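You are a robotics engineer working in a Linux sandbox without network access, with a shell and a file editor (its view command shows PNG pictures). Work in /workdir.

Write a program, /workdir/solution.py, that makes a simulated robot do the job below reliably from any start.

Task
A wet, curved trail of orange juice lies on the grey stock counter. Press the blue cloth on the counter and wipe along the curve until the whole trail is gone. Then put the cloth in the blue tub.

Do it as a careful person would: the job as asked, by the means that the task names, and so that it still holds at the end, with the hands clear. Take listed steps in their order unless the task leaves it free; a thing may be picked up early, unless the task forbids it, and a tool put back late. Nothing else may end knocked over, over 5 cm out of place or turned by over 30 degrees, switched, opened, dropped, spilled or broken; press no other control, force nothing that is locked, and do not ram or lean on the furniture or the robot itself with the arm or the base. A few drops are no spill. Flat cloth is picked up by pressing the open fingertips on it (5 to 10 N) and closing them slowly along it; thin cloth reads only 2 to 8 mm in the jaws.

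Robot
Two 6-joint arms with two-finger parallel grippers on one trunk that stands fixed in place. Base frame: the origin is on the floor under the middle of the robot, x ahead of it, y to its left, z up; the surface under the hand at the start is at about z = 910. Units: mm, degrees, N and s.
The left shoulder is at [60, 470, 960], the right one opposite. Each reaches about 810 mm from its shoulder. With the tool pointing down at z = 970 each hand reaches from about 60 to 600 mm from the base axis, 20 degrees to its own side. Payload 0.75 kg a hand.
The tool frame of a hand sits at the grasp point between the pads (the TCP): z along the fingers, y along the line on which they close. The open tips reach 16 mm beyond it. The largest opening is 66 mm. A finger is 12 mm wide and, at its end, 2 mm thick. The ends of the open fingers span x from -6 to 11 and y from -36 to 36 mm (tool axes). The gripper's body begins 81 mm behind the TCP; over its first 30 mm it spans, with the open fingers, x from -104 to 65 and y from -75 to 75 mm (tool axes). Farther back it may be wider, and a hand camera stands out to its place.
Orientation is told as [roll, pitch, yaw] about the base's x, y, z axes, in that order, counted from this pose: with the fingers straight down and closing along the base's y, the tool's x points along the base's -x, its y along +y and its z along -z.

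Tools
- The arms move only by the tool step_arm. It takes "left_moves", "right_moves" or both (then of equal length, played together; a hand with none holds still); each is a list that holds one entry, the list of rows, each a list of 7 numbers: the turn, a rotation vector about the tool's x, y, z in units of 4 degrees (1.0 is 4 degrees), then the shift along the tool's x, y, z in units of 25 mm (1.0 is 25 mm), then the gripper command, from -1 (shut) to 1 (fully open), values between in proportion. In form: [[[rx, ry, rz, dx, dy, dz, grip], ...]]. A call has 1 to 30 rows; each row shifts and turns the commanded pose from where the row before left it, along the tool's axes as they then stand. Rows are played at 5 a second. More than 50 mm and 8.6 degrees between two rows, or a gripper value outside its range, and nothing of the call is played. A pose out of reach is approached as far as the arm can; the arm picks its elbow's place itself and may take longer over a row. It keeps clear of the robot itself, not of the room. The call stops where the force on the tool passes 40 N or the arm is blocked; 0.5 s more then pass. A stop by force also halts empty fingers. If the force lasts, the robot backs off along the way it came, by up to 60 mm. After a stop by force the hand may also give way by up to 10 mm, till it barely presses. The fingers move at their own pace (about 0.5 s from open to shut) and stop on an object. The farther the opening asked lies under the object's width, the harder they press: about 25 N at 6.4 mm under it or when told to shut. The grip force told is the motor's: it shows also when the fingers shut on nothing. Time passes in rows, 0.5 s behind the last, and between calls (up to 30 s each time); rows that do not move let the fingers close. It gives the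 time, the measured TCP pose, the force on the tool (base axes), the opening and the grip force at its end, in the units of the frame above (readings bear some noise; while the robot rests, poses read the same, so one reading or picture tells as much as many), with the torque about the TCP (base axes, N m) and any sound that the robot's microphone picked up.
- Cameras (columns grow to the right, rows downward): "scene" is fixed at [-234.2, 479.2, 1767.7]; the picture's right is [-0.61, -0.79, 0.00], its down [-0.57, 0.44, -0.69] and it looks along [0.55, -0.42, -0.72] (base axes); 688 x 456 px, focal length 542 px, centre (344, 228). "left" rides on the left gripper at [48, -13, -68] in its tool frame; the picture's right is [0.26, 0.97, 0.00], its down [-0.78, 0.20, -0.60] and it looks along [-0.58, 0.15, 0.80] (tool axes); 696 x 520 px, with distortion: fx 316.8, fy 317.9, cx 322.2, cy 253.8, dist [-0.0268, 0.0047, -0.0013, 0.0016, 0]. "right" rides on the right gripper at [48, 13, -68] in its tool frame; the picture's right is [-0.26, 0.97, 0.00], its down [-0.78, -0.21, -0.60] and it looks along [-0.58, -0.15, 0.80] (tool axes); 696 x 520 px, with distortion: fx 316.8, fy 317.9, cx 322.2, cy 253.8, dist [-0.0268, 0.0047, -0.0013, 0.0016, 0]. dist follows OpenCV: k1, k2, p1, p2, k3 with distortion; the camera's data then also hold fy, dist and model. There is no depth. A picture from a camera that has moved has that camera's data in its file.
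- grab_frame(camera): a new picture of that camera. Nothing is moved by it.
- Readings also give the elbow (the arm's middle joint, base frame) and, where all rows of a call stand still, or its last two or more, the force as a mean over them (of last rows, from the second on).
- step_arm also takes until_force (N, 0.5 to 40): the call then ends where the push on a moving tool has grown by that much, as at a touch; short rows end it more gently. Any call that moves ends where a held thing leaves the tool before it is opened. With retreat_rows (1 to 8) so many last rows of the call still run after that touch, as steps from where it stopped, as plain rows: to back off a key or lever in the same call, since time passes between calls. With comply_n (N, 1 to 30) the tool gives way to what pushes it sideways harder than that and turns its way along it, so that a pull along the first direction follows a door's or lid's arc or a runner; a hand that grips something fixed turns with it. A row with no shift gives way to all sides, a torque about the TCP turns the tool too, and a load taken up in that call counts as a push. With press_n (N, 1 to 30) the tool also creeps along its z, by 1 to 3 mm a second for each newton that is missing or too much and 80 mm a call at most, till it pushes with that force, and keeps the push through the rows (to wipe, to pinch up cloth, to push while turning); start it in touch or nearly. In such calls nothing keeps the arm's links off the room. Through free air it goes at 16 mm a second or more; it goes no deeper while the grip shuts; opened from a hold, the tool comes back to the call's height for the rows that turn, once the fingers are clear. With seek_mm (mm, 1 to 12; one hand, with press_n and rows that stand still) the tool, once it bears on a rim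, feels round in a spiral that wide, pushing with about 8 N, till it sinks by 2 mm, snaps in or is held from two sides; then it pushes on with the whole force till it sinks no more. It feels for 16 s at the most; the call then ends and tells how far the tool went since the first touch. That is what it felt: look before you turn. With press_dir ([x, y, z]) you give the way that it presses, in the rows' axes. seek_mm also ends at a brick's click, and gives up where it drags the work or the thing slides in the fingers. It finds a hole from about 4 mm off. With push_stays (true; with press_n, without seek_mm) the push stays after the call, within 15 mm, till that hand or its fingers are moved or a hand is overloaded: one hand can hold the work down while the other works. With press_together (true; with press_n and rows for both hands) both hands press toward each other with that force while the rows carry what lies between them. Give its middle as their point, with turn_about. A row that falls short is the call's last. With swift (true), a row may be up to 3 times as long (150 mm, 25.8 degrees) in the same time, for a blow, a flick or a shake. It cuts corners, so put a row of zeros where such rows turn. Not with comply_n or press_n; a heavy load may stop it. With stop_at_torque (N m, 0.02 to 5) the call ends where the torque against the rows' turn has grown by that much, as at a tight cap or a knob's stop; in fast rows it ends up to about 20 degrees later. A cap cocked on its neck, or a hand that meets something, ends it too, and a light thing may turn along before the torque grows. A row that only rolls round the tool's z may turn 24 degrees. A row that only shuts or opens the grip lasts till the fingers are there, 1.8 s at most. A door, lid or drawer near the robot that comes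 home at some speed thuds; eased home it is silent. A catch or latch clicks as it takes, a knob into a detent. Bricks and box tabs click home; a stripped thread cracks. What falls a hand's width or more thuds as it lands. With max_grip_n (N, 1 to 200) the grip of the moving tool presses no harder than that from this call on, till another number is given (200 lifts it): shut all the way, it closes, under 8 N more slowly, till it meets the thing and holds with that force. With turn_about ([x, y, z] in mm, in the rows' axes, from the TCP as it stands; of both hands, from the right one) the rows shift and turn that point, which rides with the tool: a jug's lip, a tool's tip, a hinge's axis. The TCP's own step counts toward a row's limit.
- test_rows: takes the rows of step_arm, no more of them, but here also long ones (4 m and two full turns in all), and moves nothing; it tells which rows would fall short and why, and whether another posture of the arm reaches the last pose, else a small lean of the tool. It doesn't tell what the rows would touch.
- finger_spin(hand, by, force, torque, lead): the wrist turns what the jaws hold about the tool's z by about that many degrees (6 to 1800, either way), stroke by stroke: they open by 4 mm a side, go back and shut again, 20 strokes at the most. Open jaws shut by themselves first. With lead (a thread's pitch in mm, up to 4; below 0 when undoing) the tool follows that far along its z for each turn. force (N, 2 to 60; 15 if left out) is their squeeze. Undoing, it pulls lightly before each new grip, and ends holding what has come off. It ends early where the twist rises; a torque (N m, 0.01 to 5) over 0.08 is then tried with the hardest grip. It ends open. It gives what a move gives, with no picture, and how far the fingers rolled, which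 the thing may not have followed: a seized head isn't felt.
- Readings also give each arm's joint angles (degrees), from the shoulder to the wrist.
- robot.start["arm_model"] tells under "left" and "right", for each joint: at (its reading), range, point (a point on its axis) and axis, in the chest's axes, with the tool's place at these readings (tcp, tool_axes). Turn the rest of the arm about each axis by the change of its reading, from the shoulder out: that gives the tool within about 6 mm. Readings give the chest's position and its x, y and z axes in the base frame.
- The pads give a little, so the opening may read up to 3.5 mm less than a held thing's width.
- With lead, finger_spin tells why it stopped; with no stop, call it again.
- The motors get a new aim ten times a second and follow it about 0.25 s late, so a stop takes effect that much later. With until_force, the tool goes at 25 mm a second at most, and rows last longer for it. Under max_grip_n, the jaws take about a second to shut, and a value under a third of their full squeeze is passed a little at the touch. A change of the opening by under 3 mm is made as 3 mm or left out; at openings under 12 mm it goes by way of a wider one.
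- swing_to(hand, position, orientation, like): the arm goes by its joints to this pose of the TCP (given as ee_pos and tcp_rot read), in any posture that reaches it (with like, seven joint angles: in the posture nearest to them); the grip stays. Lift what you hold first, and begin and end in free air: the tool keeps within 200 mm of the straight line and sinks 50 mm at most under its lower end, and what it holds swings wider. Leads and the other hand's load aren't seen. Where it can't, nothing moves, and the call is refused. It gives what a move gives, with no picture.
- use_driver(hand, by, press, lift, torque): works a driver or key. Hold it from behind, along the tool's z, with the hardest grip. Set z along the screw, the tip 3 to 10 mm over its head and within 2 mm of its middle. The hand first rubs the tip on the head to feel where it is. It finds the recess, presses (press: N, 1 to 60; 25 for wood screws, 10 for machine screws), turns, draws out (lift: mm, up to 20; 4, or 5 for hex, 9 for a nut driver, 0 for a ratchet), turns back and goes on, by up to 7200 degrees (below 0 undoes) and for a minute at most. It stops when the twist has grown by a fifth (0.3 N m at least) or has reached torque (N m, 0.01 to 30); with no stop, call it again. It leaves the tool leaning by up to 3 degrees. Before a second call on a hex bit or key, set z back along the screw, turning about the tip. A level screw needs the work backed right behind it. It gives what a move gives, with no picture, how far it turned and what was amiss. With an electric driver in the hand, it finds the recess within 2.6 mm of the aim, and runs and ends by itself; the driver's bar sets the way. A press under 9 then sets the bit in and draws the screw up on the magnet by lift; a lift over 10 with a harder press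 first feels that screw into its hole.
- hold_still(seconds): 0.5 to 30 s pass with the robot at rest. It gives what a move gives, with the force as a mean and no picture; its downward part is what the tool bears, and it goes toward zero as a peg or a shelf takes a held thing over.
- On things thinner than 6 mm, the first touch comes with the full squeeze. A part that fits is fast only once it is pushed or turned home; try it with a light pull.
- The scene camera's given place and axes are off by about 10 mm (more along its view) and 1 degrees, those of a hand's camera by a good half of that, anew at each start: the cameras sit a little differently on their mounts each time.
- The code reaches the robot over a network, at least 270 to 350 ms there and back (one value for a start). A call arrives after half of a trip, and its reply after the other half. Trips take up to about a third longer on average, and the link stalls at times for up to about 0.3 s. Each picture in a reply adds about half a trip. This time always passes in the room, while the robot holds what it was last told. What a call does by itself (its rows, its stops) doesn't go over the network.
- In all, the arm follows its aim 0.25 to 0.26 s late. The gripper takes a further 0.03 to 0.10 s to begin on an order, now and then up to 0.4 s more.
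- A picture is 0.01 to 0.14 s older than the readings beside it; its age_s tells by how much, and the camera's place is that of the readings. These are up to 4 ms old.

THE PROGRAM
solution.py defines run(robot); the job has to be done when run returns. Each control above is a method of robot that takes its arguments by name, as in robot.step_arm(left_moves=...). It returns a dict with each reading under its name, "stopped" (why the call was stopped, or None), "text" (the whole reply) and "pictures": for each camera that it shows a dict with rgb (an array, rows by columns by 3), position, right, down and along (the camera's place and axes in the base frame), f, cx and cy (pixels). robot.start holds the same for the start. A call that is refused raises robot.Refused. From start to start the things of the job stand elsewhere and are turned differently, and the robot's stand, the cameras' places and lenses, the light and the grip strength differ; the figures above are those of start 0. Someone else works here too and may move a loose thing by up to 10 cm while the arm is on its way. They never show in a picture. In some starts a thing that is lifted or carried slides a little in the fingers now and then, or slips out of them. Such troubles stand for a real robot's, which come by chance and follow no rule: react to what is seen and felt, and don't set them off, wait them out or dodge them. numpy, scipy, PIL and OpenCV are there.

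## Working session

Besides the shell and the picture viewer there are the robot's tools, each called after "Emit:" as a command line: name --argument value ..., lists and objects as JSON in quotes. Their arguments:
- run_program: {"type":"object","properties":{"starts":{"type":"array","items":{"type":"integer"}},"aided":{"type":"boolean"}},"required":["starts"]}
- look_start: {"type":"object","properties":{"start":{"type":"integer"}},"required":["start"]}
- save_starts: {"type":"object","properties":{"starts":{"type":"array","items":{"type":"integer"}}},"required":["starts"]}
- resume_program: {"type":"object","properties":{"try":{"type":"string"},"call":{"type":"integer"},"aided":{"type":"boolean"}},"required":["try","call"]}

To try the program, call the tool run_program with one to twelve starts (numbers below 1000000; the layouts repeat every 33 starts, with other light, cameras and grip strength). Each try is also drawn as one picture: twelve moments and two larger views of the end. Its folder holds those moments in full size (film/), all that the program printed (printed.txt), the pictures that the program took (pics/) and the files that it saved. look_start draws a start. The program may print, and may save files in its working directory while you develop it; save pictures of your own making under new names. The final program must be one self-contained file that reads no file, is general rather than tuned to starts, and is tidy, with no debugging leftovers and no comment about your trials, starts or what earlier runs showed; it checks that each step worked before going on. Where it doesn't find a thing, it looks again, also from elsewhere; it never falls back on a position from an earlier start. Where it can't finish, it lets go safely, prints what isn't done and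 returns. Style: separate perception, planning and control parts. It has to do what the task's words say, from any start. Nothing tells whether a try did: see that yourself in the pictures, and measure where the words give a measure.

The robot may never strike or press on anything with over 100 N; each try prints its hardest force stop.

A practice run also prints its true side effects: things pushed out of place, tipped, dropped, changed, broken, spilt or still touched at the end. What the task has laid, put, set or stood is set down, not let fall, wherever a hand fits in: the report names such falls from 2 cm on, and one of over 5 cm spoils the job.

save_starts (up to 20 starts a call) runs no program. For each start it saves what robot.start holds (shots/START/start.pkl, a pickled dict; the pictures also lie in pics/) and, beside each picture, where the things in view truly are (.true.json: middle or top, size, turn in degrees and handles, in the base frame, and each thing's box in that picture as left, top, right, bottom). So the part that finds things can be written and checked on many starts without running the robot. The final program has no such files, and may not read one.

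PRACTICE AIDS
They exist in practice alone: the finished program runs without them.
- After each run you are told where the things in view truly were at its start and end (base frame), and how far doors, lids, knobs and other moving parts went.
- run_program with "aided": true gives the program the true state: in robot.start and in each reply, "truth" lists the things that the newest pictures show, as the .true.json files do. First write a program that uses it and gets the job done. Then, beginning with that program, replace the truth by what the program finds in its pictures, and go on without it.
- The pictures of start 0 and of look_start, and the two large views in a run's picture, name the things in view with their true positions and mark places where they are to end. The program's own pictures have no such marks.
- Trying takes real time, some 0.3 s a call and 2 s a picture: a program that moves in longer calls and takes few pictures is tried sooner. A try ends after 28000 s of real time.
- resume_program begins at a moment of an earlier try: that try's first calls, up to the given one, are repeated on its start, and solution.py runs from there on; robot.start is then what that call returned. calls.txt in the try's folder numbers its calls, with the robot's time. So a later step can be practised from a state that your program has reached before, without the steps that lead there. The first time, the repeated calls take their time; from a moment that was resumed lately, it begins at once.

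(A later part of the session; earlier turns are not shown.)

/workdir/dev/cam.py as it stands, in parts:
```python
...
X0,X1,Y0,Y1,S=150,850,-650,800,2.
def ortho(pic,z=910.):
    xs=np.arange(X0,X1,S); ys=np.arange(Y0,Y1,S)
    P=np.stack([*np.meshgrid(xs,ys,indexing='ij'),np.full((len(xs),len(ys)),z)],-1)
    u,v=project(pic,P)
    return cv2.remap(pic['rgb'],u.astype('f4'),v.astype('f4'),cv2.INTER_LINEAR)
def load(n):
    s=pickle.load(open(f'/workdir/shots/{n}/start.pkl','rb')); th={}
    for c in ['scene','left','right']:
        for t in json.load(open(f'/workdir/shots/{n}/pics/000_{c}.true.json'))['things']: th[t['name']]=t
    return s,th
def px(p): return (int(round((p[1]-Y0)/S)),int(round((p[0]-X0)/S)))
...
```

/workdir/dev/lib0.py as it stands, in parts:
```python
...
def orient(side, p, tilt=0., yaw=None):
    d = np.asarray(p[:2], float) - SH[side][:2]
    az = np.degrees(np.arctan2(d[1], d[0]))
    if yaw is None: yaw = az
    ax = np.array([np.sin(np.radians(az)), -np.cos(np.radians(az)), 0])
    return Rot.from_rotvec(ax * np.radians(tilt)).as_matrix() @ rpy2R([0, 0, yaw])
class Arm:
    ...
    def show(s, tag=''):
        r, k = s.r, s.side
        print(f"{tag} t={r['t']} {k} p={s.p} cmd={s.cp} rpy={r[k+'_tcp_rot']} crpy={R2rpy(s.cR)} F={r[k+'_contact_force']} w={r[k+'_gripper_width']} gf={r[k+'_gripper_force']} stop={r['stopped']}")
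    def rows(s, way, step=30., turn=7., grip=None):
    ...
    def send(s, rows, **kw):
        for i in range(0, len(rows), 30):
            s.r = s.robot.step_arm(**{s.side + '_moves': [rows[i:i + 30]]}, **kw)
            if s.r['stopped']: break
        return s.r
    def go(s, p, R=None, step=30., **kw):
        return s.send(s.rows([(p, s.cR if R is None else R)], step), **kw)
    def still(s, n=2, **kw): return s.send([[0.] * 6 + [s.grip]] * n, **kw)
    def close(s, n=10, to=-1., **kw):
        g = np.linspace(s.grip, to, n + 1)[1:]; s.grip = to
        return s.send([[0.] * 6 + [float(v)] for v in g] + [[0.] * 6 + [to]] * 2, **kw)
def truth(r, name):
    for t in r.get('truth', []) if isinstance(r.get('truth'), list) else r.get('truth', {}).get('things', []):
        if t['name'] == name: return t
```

View /workdir/pics/m0.png

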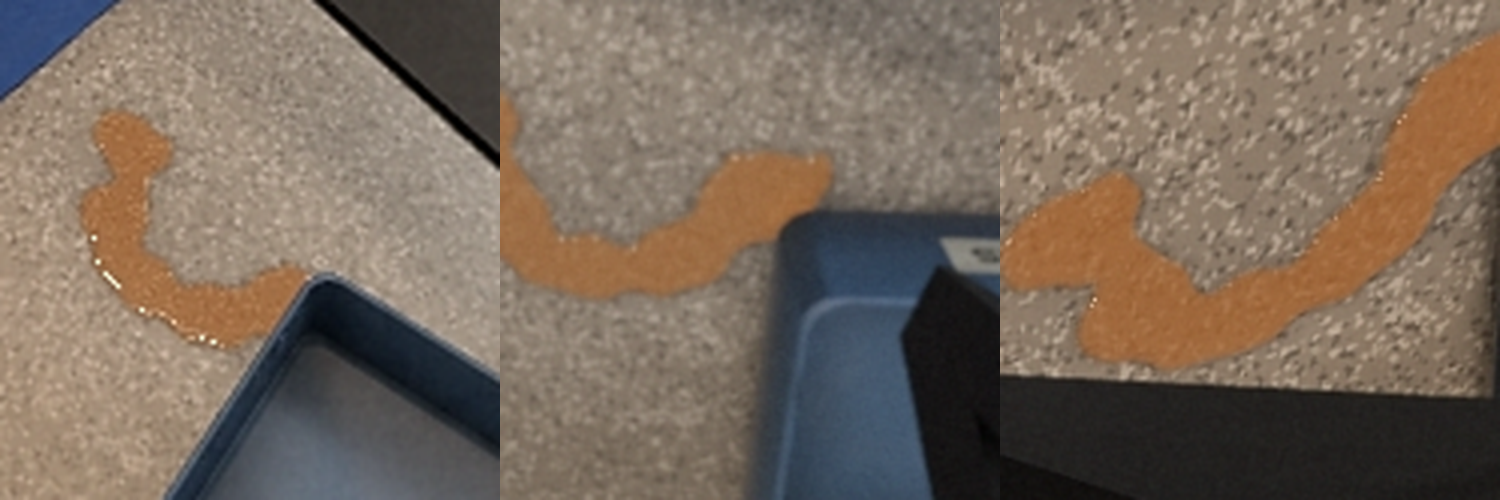

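```bash
cd /workdir/dev; cat > v2.py <<'EOF'
from cam import *
np.set_printoptions(precision=2, suppress=True, linewidth=200)
def feats(o):
    f=np.log(cv2.GaussianBlur(o.astype('f4'),(0,0),1.2)+4)
    return np.stack([f[...,0]-f[...,1],f[...,2]-f[...,1],f.mean(-1)],-1)
for n in range(0,20):
    s,th=load(n)
    out=[]
    for c in ['scene','left']:
        o=ortho(s['pictures'][c]); F=feats(o)
        reg=F[50:200,150:600].reshape(-1,3); reg=reg[(reg[:,2]>4.2)&(abs(reg[:,0]-.1)<.2)&(abs(reg[:,1]+.1)<.2)]
        ref=np.median(reg,0); G=F-ref
        def st(m): 
            v=G[m]; return np.percentile(v,[5,50,95],axis=0).T.ravel() if len(v) else None
        cc=th['microfibre cloth']['centre']
        m=np.zeros(o.shape[:2],'u1'); cv2.circle(m,px((cc[0]-20,cc[1]+265)),60,1,-1)
        j=cv2.erode(((G[...,0]>.15)&(G[...,1]<-.2)&(m>0)).astype('u1'),np.ones((3,3)))>0
        bl=cv2.erode(((G[...,1]-G[...,0]>.3)&(G[...,2]>-1.5)).astype('u1'),np.ones((5,5)))>0
        m=np.zeros(o.shape[:2],'u1'); cv2.circle(m,px(cc),70,1,-1)
        m2=np.zeros(o.shape[:2],'u1'); cv2.circle(m2,px(th['returns tub']['centre']),70,1,-1)
        if n%2==0 or c=='scene': print(n,c[0],ref,'J',st(j)[:6] if j.any() else None,'C',st(bl&(m>0))[:6] if (bl&(m>0)).any() else None,'T',st(bl&(m2>0))[:6] if (bl&(m2>0)).any() else None)
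EOF
python3 v2.py
```

```text
0 s [ 0.08 -0.11  4.94] J [ 0.22  0.25  0.27 -0.35 -0.32 -0.28] C [-0.36 -0.32 -0.28  0.49  0.52  0.55] T [-0.42 -0.28 -0.22  0.26  0.29  0.39]
0 l [ 0.14 -0.14  4.8 ] J [ 0.23  0.25  0.26 -0.34 -0.33 -0.29] C [-0.41 -0.36 -0.3   0.5   0.55  0.58] T [-0.38 -0.32 -0.26  0.27  0.31  0.36]
1 s [ 0.15 -0.17  4.78] J [ 0.21  0.24  0.26 -0.36 -0.31 -0.26] C [-0.32 -0.29 -0.25  0.46  0.5   0.53] T [-0.51 -0.3  -0.23  0.28  0.31  0.5 ]
2 s [ 0.08 -0.09  4.84] J [ 0.22  0.25  0.27 -0.36 -0.33 -0.28] C [-0.39 -0.35 -0.28  0.47  0.54  0.57] T [-0.53 -0.22 -0.15  0.21  0.25  0.49]
2 l [ 0.08 -0.08  4.8 ] J [ 0.24  0.26  0.27 -0.35 -0.32 -0.29] C [-0.47 -0.4  -0.13  0.21  0.57  0.61] T [-0.4  -0.33 -0.26  0.27  0.32  0.36]
3 s [ 0.06 -0.06  5.09] J [ 0.2   0.23  0.25 -0.34 -0.31 -0.27] C [-0.44 -0.4  -0.31  0.49  0.57  0.59] T [-0.42 -0.22 -0.17  0.21  0.26  0.4 ]
4 s [ 0.05 -0.06  4.94] J [ 0.23  0.26  0.28 -0.36 -0.33 -0.27] C [-0.42 -0.37 -0.3   0.48  0.55  0.58] T [-0.46 -0.21 -0.15  0.2   0.25  0.44]
4 l [-0.   -0.04  4.73] J [ 0.24  0.26  0.28 -0.37 -0.33 -0.3 ] C [-0.48 -0.44 -0.13  0.21  0.59  0.61] T [-0.44 -0.32 -0.25  0.26  0.3   0.41]
5 s [ 0.11 -0.12  4.91] J [ 0.24  0.26  0.28 -0.36 -0.33 -0.28] C [-0.47 -0.44 -0.4   0.54  0.57  0.6 ] T [-0.4  -0.2  -0.16  0.19  0.22  0.37]
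6 s [ 0.11 -0.14  4.94] J [ 0.22  0.26  0.28 -0.37 -0.34 -0.29] C [-0.44 -0.4  -0.35  0.51  0.56  0.6 ] T [-0.42 -0.18 -0.14  0.18  0.22  0.39]
6 l [ 0.13 -0.15  4.9 ] J [ 0.22  0.24  0.26 -0.35 -0.33 -0.3 ] C [-0.45 -0.41 -0.32  0.51  0.58  0.6 ] T [-0.46 -0.32 -0.26  0.26  0.31  0.43]
7 s [ 0.06 -0.09  4.88] J [ 0.22  0.26  0.28 -0.37 -0.34 -0.28] C [-0.3  -0.26 -0.23  0.44  0.47  0.5 ] T [-0.48 -0.24 -0.17  0.23  0.27  0.45]
8 s [ 0.16 -0.14  4.85] J [ 0.23  0.26  0.28 -0.37 -0.35 -0.29] C [-0.31 -0.28 -0.25  0.46  0.49  0.52] T [-0.47 -0.26 -0.16  0.23  0.29  0.44]
8 l [ 0.13 -0.11  5.  ] J [ 0.23  0.25  0.26 -0.34 -0.32 -0.29] C [-0.44 -0.4  -0.31  0.51  0.57  0.59] T [-0.38 -0.31 -0.27  0.28  0.31  0.36]
9 s [ 0.1  -0.13  4.86] J [ 0.22  0.25  0.26 -0.35 -0.33 -0.28] C [-0.43 -0.39 -0.34  0.53  0.56  0.59] T [-0.44 -0.3  -0.26  0.29  0.31  0.41]
10 s [ 0.09 -0.1   4.97] J [ 0.23  0.25  0.27 -0.36 -0.33 -0.28] C [-0.43 -0.38 -0.33  0.51  0.55  0.59] T [-0.42 -0.21 -0.14  0.19  0.25  0.41]
10 l [ 0.09 -0.11  4.89] J [ 0.23  0.25  0.27 -0.35 -0.33 -0.3 ] C [-0.44 -0.38 -0.3   0.49  0.56  0.59] T [-0.4  -0.32 -0.26  0.27  0.32  0.37]
11 s [ 0.12 -0.13  4.79] J [ 0.24  0.28  0.3  -0.39 -0.34 -0.28] C [-0.52 -0.49 -0.46  0.58  0.6   0.64] T [-0.38 -0.31 -0.23  0.26  0.31  0.37]
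12 s [ 0.06 -0.09  4.79] J [ 0.22  0.25  0.27 -0.34 -0.31 -0.26] C [-0.29 -0.25 -0.21  0.43  0.46  0.5 ] T [-0.41 -0.35 -0.3   0.31  0.35  0.42]
12 l [ 0.09 -0.14  4.8 ] J [ 0.23  0.25  0.26 -0.34 -0.33 -0.29] C [-0.45 -0.41 -0.33  0.53  0.58  0.6 ] T [-0.33 -0.3  -0.24  0.25  0.29  0.3 ]
13 s [ 0.08 -0.06  4.98] J [ 0.22  0.25  0.27 -0.37 -0.34 -0.28] C [-0.35 -0.31 -0.27  0.47  0.5   0.53] T [-0.46 -0.16 -0.14  0.18  0.22  0.44]
14 s [ 0.09 -0.09  4.91] J [ 0.24  0.27  0.28 -0.36 -0.33 -0.28] C [-0.46 -0.41 -0.36  0.52  0.57  0.6 ] T [-0.43 -0.19 -0.14  0.2   0.23  0.41]
14 l [ 0.12 -0.13  4.59] J [ 0.24  0.26  0.27 -0.36 -0.33 -0.29] C [-0.53 -0.43 -0.27  0.47  0.6   0.66] T [-0.43 -0.34 -0.23  0.26  0.34  0.4 ]
15 s [ 0.12 -0.11  4.87] J [ 0.22  0.25  0.27 -0.35 -0.33 -0.28] C [-0.41 -0.37 -0.32  0.52  0.55  0.58] T [-0.47 -0.31 -0.25  0.28  0.31  0.43]
16 s [ 0.11 -0.11  4.87] J [ 0.22  0.25  0.26 -0.35 -0.33 -0.28] C [-0.48 -0.44 -0.41  0.57  0.59  0.61] T [-0.43 -0.22 -0.16  0.2   0.25  0.42]
16 l [ 0.12 -0.13  4.78] J [ 0.23  0.25  0.26 -0.34 -0.32 -0.29] C [-0.46 -0.39 -0.15  0.27  0.57  0.61] T [-0.4  -0.33 -0.26  0.26  0.32  0.37]
17 s [ 0.12 -0.14  4.82] J [ 0.24  0.27  0.29 -0.37 -0.34 -0.28] C [-0.52 -0.5  -0.48  0.57  0.61  0.63] T [-0.39 -0.3  -0.24  0.26  0.3   0.38]
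18 s [ 0.16 -0.17  4.89] J [ 0.23  0.27  0.29 -0.37 -0.34 -0.28] C [-0.31 -0.27 -0.23  0.44  0.48  0.52] T [-0.46 -0.14 -0.12  0.19  0.2   0.43]
18 l [ 0.13 -0.13  4.86] J None C None T [-0.47 -0.3  -0.25  0.28  0.31  0.45]
19 s [ 0.12 -0.13  4.86] J [ 0.22  0.26  0.27 -0.36 -0.33 -0.28] C [-0.27 -0.24 -0.21  0.43  0.46  0.48] T [-0.5  -0.27 -0.19  0.23  0.3   0.49]
```

```bash
cd /workdir; cat > dev/e2.py <<'EOF'
from scipy.sparse.csgraph import dijkstra
from scipy.spatial.distance import cdist
def feats(o):
    f=np.log(cv2.GaussianBlur(o.astype('f4'),(0,0),1.2)+4)
    F=np.stack([f[...,0]-f[...,1],f[...,2]-f[...,1],f.mean(-1)],-1)
    reg=F[50:200,150:600].reshape(-1,3); reg=reg[(reg[:,2]>4.2)&(abs(reg[:,0]-.1)<.2)&(abs(reg[:,1]+.1)<.2)]
    return F-np.median(reg,0)
def trail(pic):
    G=feats(ortho(pic)); m=((G[...,0]>.15)&(G[...,1]<-.2)); m[:50]=0; m[200:]=0
    n,lab,st,_=cv2.connectedComponentsWithStats(m.astype('u1')); k=1+np.argmax(st[1:,4])
    P=np.argwhere(lab==k)*S+[X0,Y0]; P=P[::2]
    D=cdist(P,P); D[D>7]=0
    a=np.argmax(dijkstra(D,indices=0)); g=dijkstra(D,indices=a)
    C=np.array([P[(g>=t)&(g<t+14)].mean(0) for t in np.arange(0,g.max()-3,14)])
    return C if C[0,1]<C[-1,1] else C[::-1]
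def run(robot):
    C=trail(robot.start['pictures']['left']); print(C)
    c=np.array([355,-25.])
    A = Arm(robot, 'left')
    R=orient('left', c, 15); down=[float(v) for v in R.T@[0,0,-1]]
    A.go([*c, 1000], R); A.show('above')
    A.go([*c, 945]); A.show('low')
    A.still(10, press_n=7, press_dir=down); A.show('press')
    A.close(10, press_n=7, press_dir=down); A.show('closed')
    robot.grab_frame(camera='scene')
    A.send(A.rows([([*q,945],R) for q in C[:6]],8), press_n=7, press_dir=down); A.show('wipe')
    robot.grab_frame(camera='scene');robot.grab_frame(camera='left')
    A.send(A.rows([([*q,945],R) for q in C[6:]],8), press_n=7, press_dir=down); A.show('wipe')
    robot.grab_frame(camera='scene')
    A.still(3); A.show('still')
    A.go([*C[-1], 1000]); A.show('up')
    A.still(3); A.show('still')
    A.go([*C[-1], 1250], orient('left',C[-1],40)); A.show('up')
    A.go([400,400, 1260], orient('left',[400,400],40)); A.show('away')
    r=robot.grab_frame(camera='scene'); print(truth(r,'microfibre cloth'))
    robot.grab_frame(camera='left')
    B=Arm(robot,'right'); B.go([300,-30,1100],orient('right',[300,-30],20)); robot.grab_frame(camera='right')
EOF
cat dev/lib0.py dev/cam.py dev/e2.py > solution.py
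```

```text
(no output)
```

Emit:
run_program --starts '[3]' --aided true

```text
start 3: the program ran to its end; ended at 38 s after 19 calls; force stops 0; side effects: cloth is still touched; picture: runs/003_start3/film.png
truly, at the start (base frame, mm): microfibre cloth middle [401.0, -121.0, 913.0], its own corners [[248.0, 20.0, 913.0], [260.0, -264.0, 913.0], [546.0, -257.0, 913.0], [534.0, 27.0, 915.0]], 100% lying open; returns tub middle [495.0, 439.0, 945.0], turned 78.0 degrees; lid middle [680.0, -400.0, 1149.0], turned -100.0 degrees; cleaner bottle middle [680.0, -400.0, 1034.0], turned -100.0 degrees; ink pad middle [670.0, 80.0, 918.0], turned -90.0 degrees; tape dispenser middle [670.0, 300.0, 946.0], turned -96.0 degrees
truly, at the end (base frame, mm): microfibre cloth middle [428.0, 391.0, 1098.0], its own corners [[353.0, 424.0, 1130.0], [397.0, 360.0, 988.0], [446.0, 327.0, 949.0], [409.0, 424.0, 1043.0]], 15% lying open; returns tub middle [495.0, 439.0, 945.0], turned 78.0 degrees; measuring jug middle [640.0, -180.0, 982.0], turned 110.0 degrees; stapler arm middle [680.0, 519.0, 951.0], turned to -0.0 degrees (shut 0.0, open 9.0); ink pad middle [670.0, 80.0, 918.0], turned -90.0 degrees; tape dispenser middle [670.0, 300.0, 946.0], turned -96.0 degrees; light switch rocker middle [828.0, 400.0, 1243.0], turned to 7.0 degrees (shut -7.0, open 7.0); stapler middle [680.0, 520.0, 926.0], turned -78.0 degrees
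truly, parts that move: stapler arm turns from 0 (shut) to 9 (open) degrees: -0 at the start, -0 to -0 on the way, -0 at the end; light switch rocker turns from -7 (shut) to 7 (open) degrees: 7 at the start, 7 to 7 on the way, 7 at the end
[[341.1  49.9]
 [343.7  63.2]
 [353.1  73.1]
 [372.7  79. ]
 [382.   92.5]
 [390.2 107.9]
 [389.9 122.7]
 [387.  138.2]
 [379.9 152.9]
 [369.4 160.8]
 [352.1 166.1]
 [347.3 180.7]
 [341.5 190.6]]
above t=2.6 left p=[ 354.1  -21.9 1001.2] cmd=[ 355.  -25. 1000.] rpy=[0.1, -14.4, -58.8] crpy=[  0.  -15.  -59.2] F=[-11.7, 20.6, -4.7] w=66.0 gf=0.0 stop=None
low t=3.8 left p=[356.1 -26.4 949.6] cmd=[355. -25. 945.] rpy=[0.1, -15.1, -59.1] crpy=[  0.  -15.  -59.2] F=[2.7, -6.0, 6.0] w=66.0 gf=0.0 stop=None
press t=6.6 left p=[356.5 -28.3 936. ] cmd=[355. -25. 945.] rpy=[0.0, -16.0, -59.1] crpy=[  0.  -15.  -59.2] F=[3.4, -4.8, 10.9] w=65.7 gf=0.0 stop=None
closed t=12.2 left p=[356.9 -30.1 934.2] cmd=[355. -25. 945.] rpy=[0.2, -16.8, -59.5] crpy=[  0.  -15.  -59.2] F=[7.2, -12.6, 14.1] w=4.0 gf=33.3 stop=None
wipe t=18.1 left p=[387.7  94.9 934. ] cmd=[390.2 107.9 945. ] rpy=[0.1, -17.0, -59.5] crpy=[ -0.  -15.  -59.2] F=[5.3, -13.7, 13.6] w=4.0 gf=32.3 stop=None
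wipe t=23.1 left p=[344.7 181.8 934. ] cmd=[341.5 190.6 945. ] rpy=[0.5, -16.9, -59.4] crpy=[ -0.  -15.  -59.2] F=[9.3, -11.6, 13.5] w=4.0 gf=33.4 stop=None
still t=25.0 left p=[344.5 182.2 934. ] cmd=[341.5 190.6 945. ] rpy=[0.5, -16.9, -59.4] crpy=[ -0.  -15.  -59.2] F=[9.6, -12.0, 13.2] w=4.0 gf=33.0 stop=None
up t=26.2 left p=[338.4 190.1 967.5] cmd=[ 341.5  190.6 1000. ] rpy=[-0.5, -13.8, -59.3] crpy=[ -0.  -15.  -59.2] F=[0.4, -0.8, -9.3] w=4.0 gf=32.7 stop=None
still t=27.6 left p=[338.  190.4 968. ] cmd=[ 341.5  190.6 1000. ] rpy=[-0.5, -13.7, -59.3] crpy=[ -0.  -15.  -59.2] F=[-0.1, -1.1, -8.8] w=4.0 gf=33.4 stop=None
up t=30.4 left p=[ 343.3  185.3 1215.2] cmd=[ 341.5  190.6 1250. ] rpy=[0.0, -38.5, -45.1] crpy=[  0.  -40.  -44.8] F=[1.9, 0.5, -8.5] w=4.0 gf=32.8 stop=None
away t=32.8 left p=[ 402.6  396.5 1230.5] cmd=[ 400.  400. 1260.] rpy=[-0.3, -39.1, -12.1] crpy=[  0.  -40.  -11.6] F=[4.7, -1.8, -2.3] w=4.0 gf=33.0 stop=None
{'name': 'microfibre cloth', 'centre': [429.0, 390.0, 1098.0], 'corners': [[469.0, 339.0, 981.0], [450.0, 472.0, 1064.0], [356.0, 427.0, 1130.0], [382.0, 336.0, 1126.0]], 'top_z': 1226.0, 'own_corners': [[356.0, 427.0, 1130.0], [398.0, 357.0, 989.0], [447.0, 327.0, 949.0], [411.0, 421.0, 1043.0]], 'lies_open': 0.15}
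```

```bash
cd /workdir; cat > dev/sheet.py <<'EOF'
import sys,glob
from PIL import Image, ImageDraw
import os
fs=[]
for a in sys.argv[3:]: fs+=sorted(glob.glob(a))
cols=int(sys.argv[1]); w=int(sys.argv[2]); h=int(w*.72)
W=Image.new('RGB',(w*cols,h*((len(fs)+cols-1)//cols)))
for i,f in enumerate(fs):
    im=Image.open(f).convert('RGB'); k=min(w/im.width,h/im.height); im=im.resize((int(im.width*k),int(im.height*k)),Image.LANCZOS)
    ImageDraw.Draw(im).text((3,3),'/'.join(f.split('/')[-3::2]),fill=(255,255,0)); W.paste(im,((i%cols)*w,(i//cols)*h))
W.save('/workdir/pics/m0.png')
EOF
ls runs/003_start3/pics/*.png; python3 dev/sheet.py 3 620 $(ls runs/003_start3/pics/*.png | grep -v 000_)
```

```text
runs/003_start3/pics/000_left.png
runs/003_start3/pics/000_right.png
runs/003_start3/pics/000_scene.png
runs/003_start3/pics/007_scene.png
runs/003_start3/pics/010_scene.png
runs/003_start3/pics/011_left.png
runs/003_start3/pics/013_scene.png
runs/003_start3/pics/020_scene.png
runs/003_start3/pics/021_left.png
runs/003_start3/pics/023_right.png
```

View /workdir/pics/m0.png

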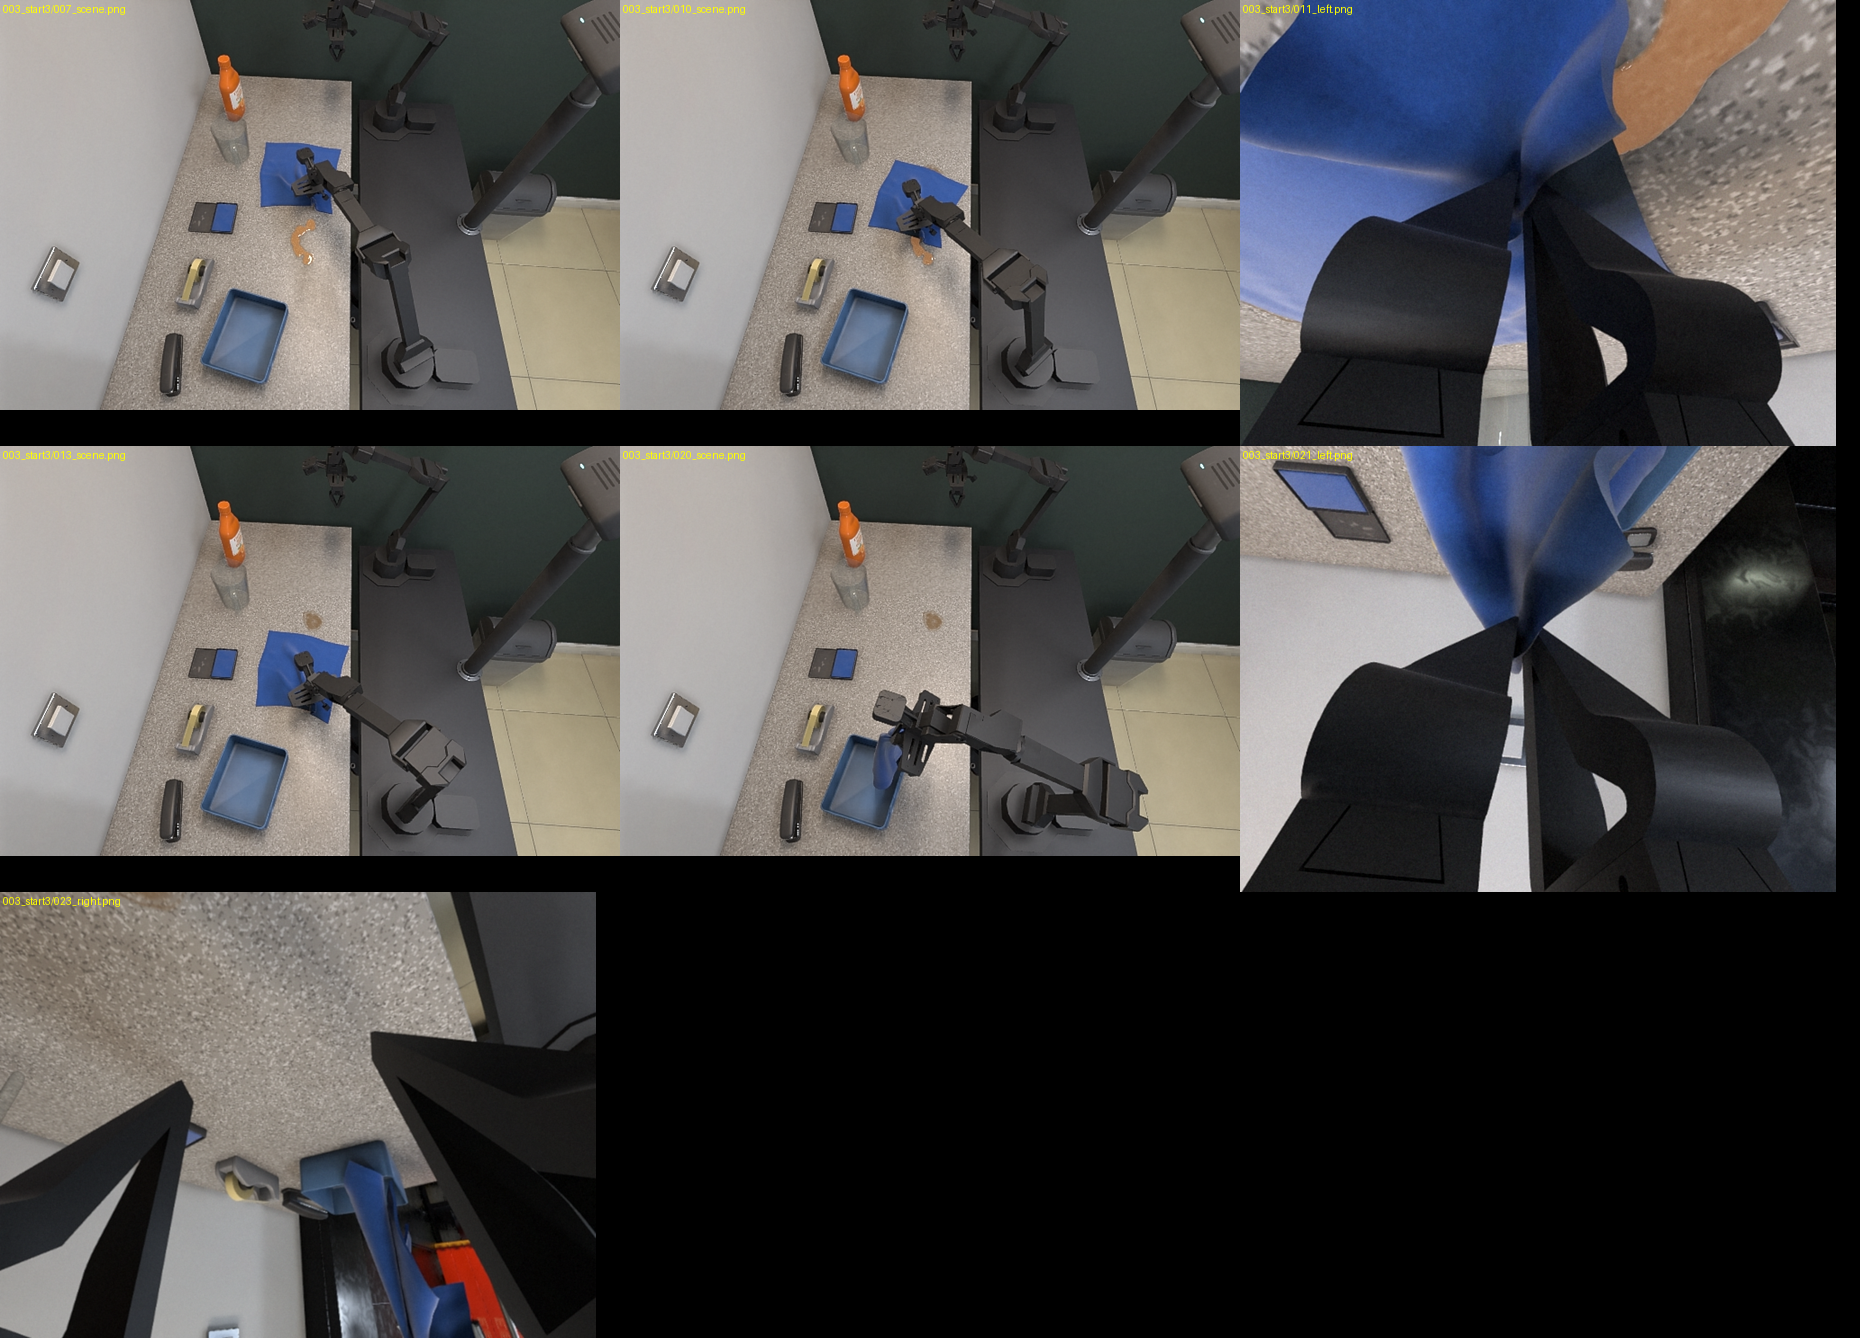

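```bash
cd /workdir/dev; cat > v3.py <<'EOF'
from cam import *
import sys
def pic(f):
    p=json.load(open(f[:-4]+'.json')); p['rgb']=cv2.imread(f)[...,::-1].copy(); return p
def feats(o,sg=2):
    f=np.log(cv2.GaussianBlur(o.astype('f4'),(0,0),sg)+4)
    F=np.stack([f[...,0]-f[...,1],f[...,2]-f[...,1],f.mean(-1)],-1)
    reg=F[50:200,150:600].reshape(-1,3); reg=reg[(reg[:,2]>4.2)&(abs(reg[:,0]-.1)<.2)&(abs(reg[:,1]+.1)<.2)]
    return F-np.median(reg,0)
if __name__=='__main__':
  import os
  r1=[];r2=[]
  for f in sys.argv[1:]:
    if not os.path.exists(f[:-4]+'.json'): print('nojson',f); continue
    o=ortho(pic(f)); G=feats(o); j=G[...,0]-G[...,1]
    r1.append(o[30:200,240:480]); r2.append(np.repeat(np.clip(128+j*800,0,255).astype('u1')[30:200,240:480,None],3,2))
  cv2.imwrite('/workdir/pics/m0.png',cv2.resize(np.vstack([np.hstack(r1),np.hstack(r2)])[...,::-1],None,fx=2,fy=2))
EOF
d=../runs/003_start3/pics; python3 v3.py $d/000_scene.png $d/020_scene.png $d/023_right.png
```

```text
(no output)
```

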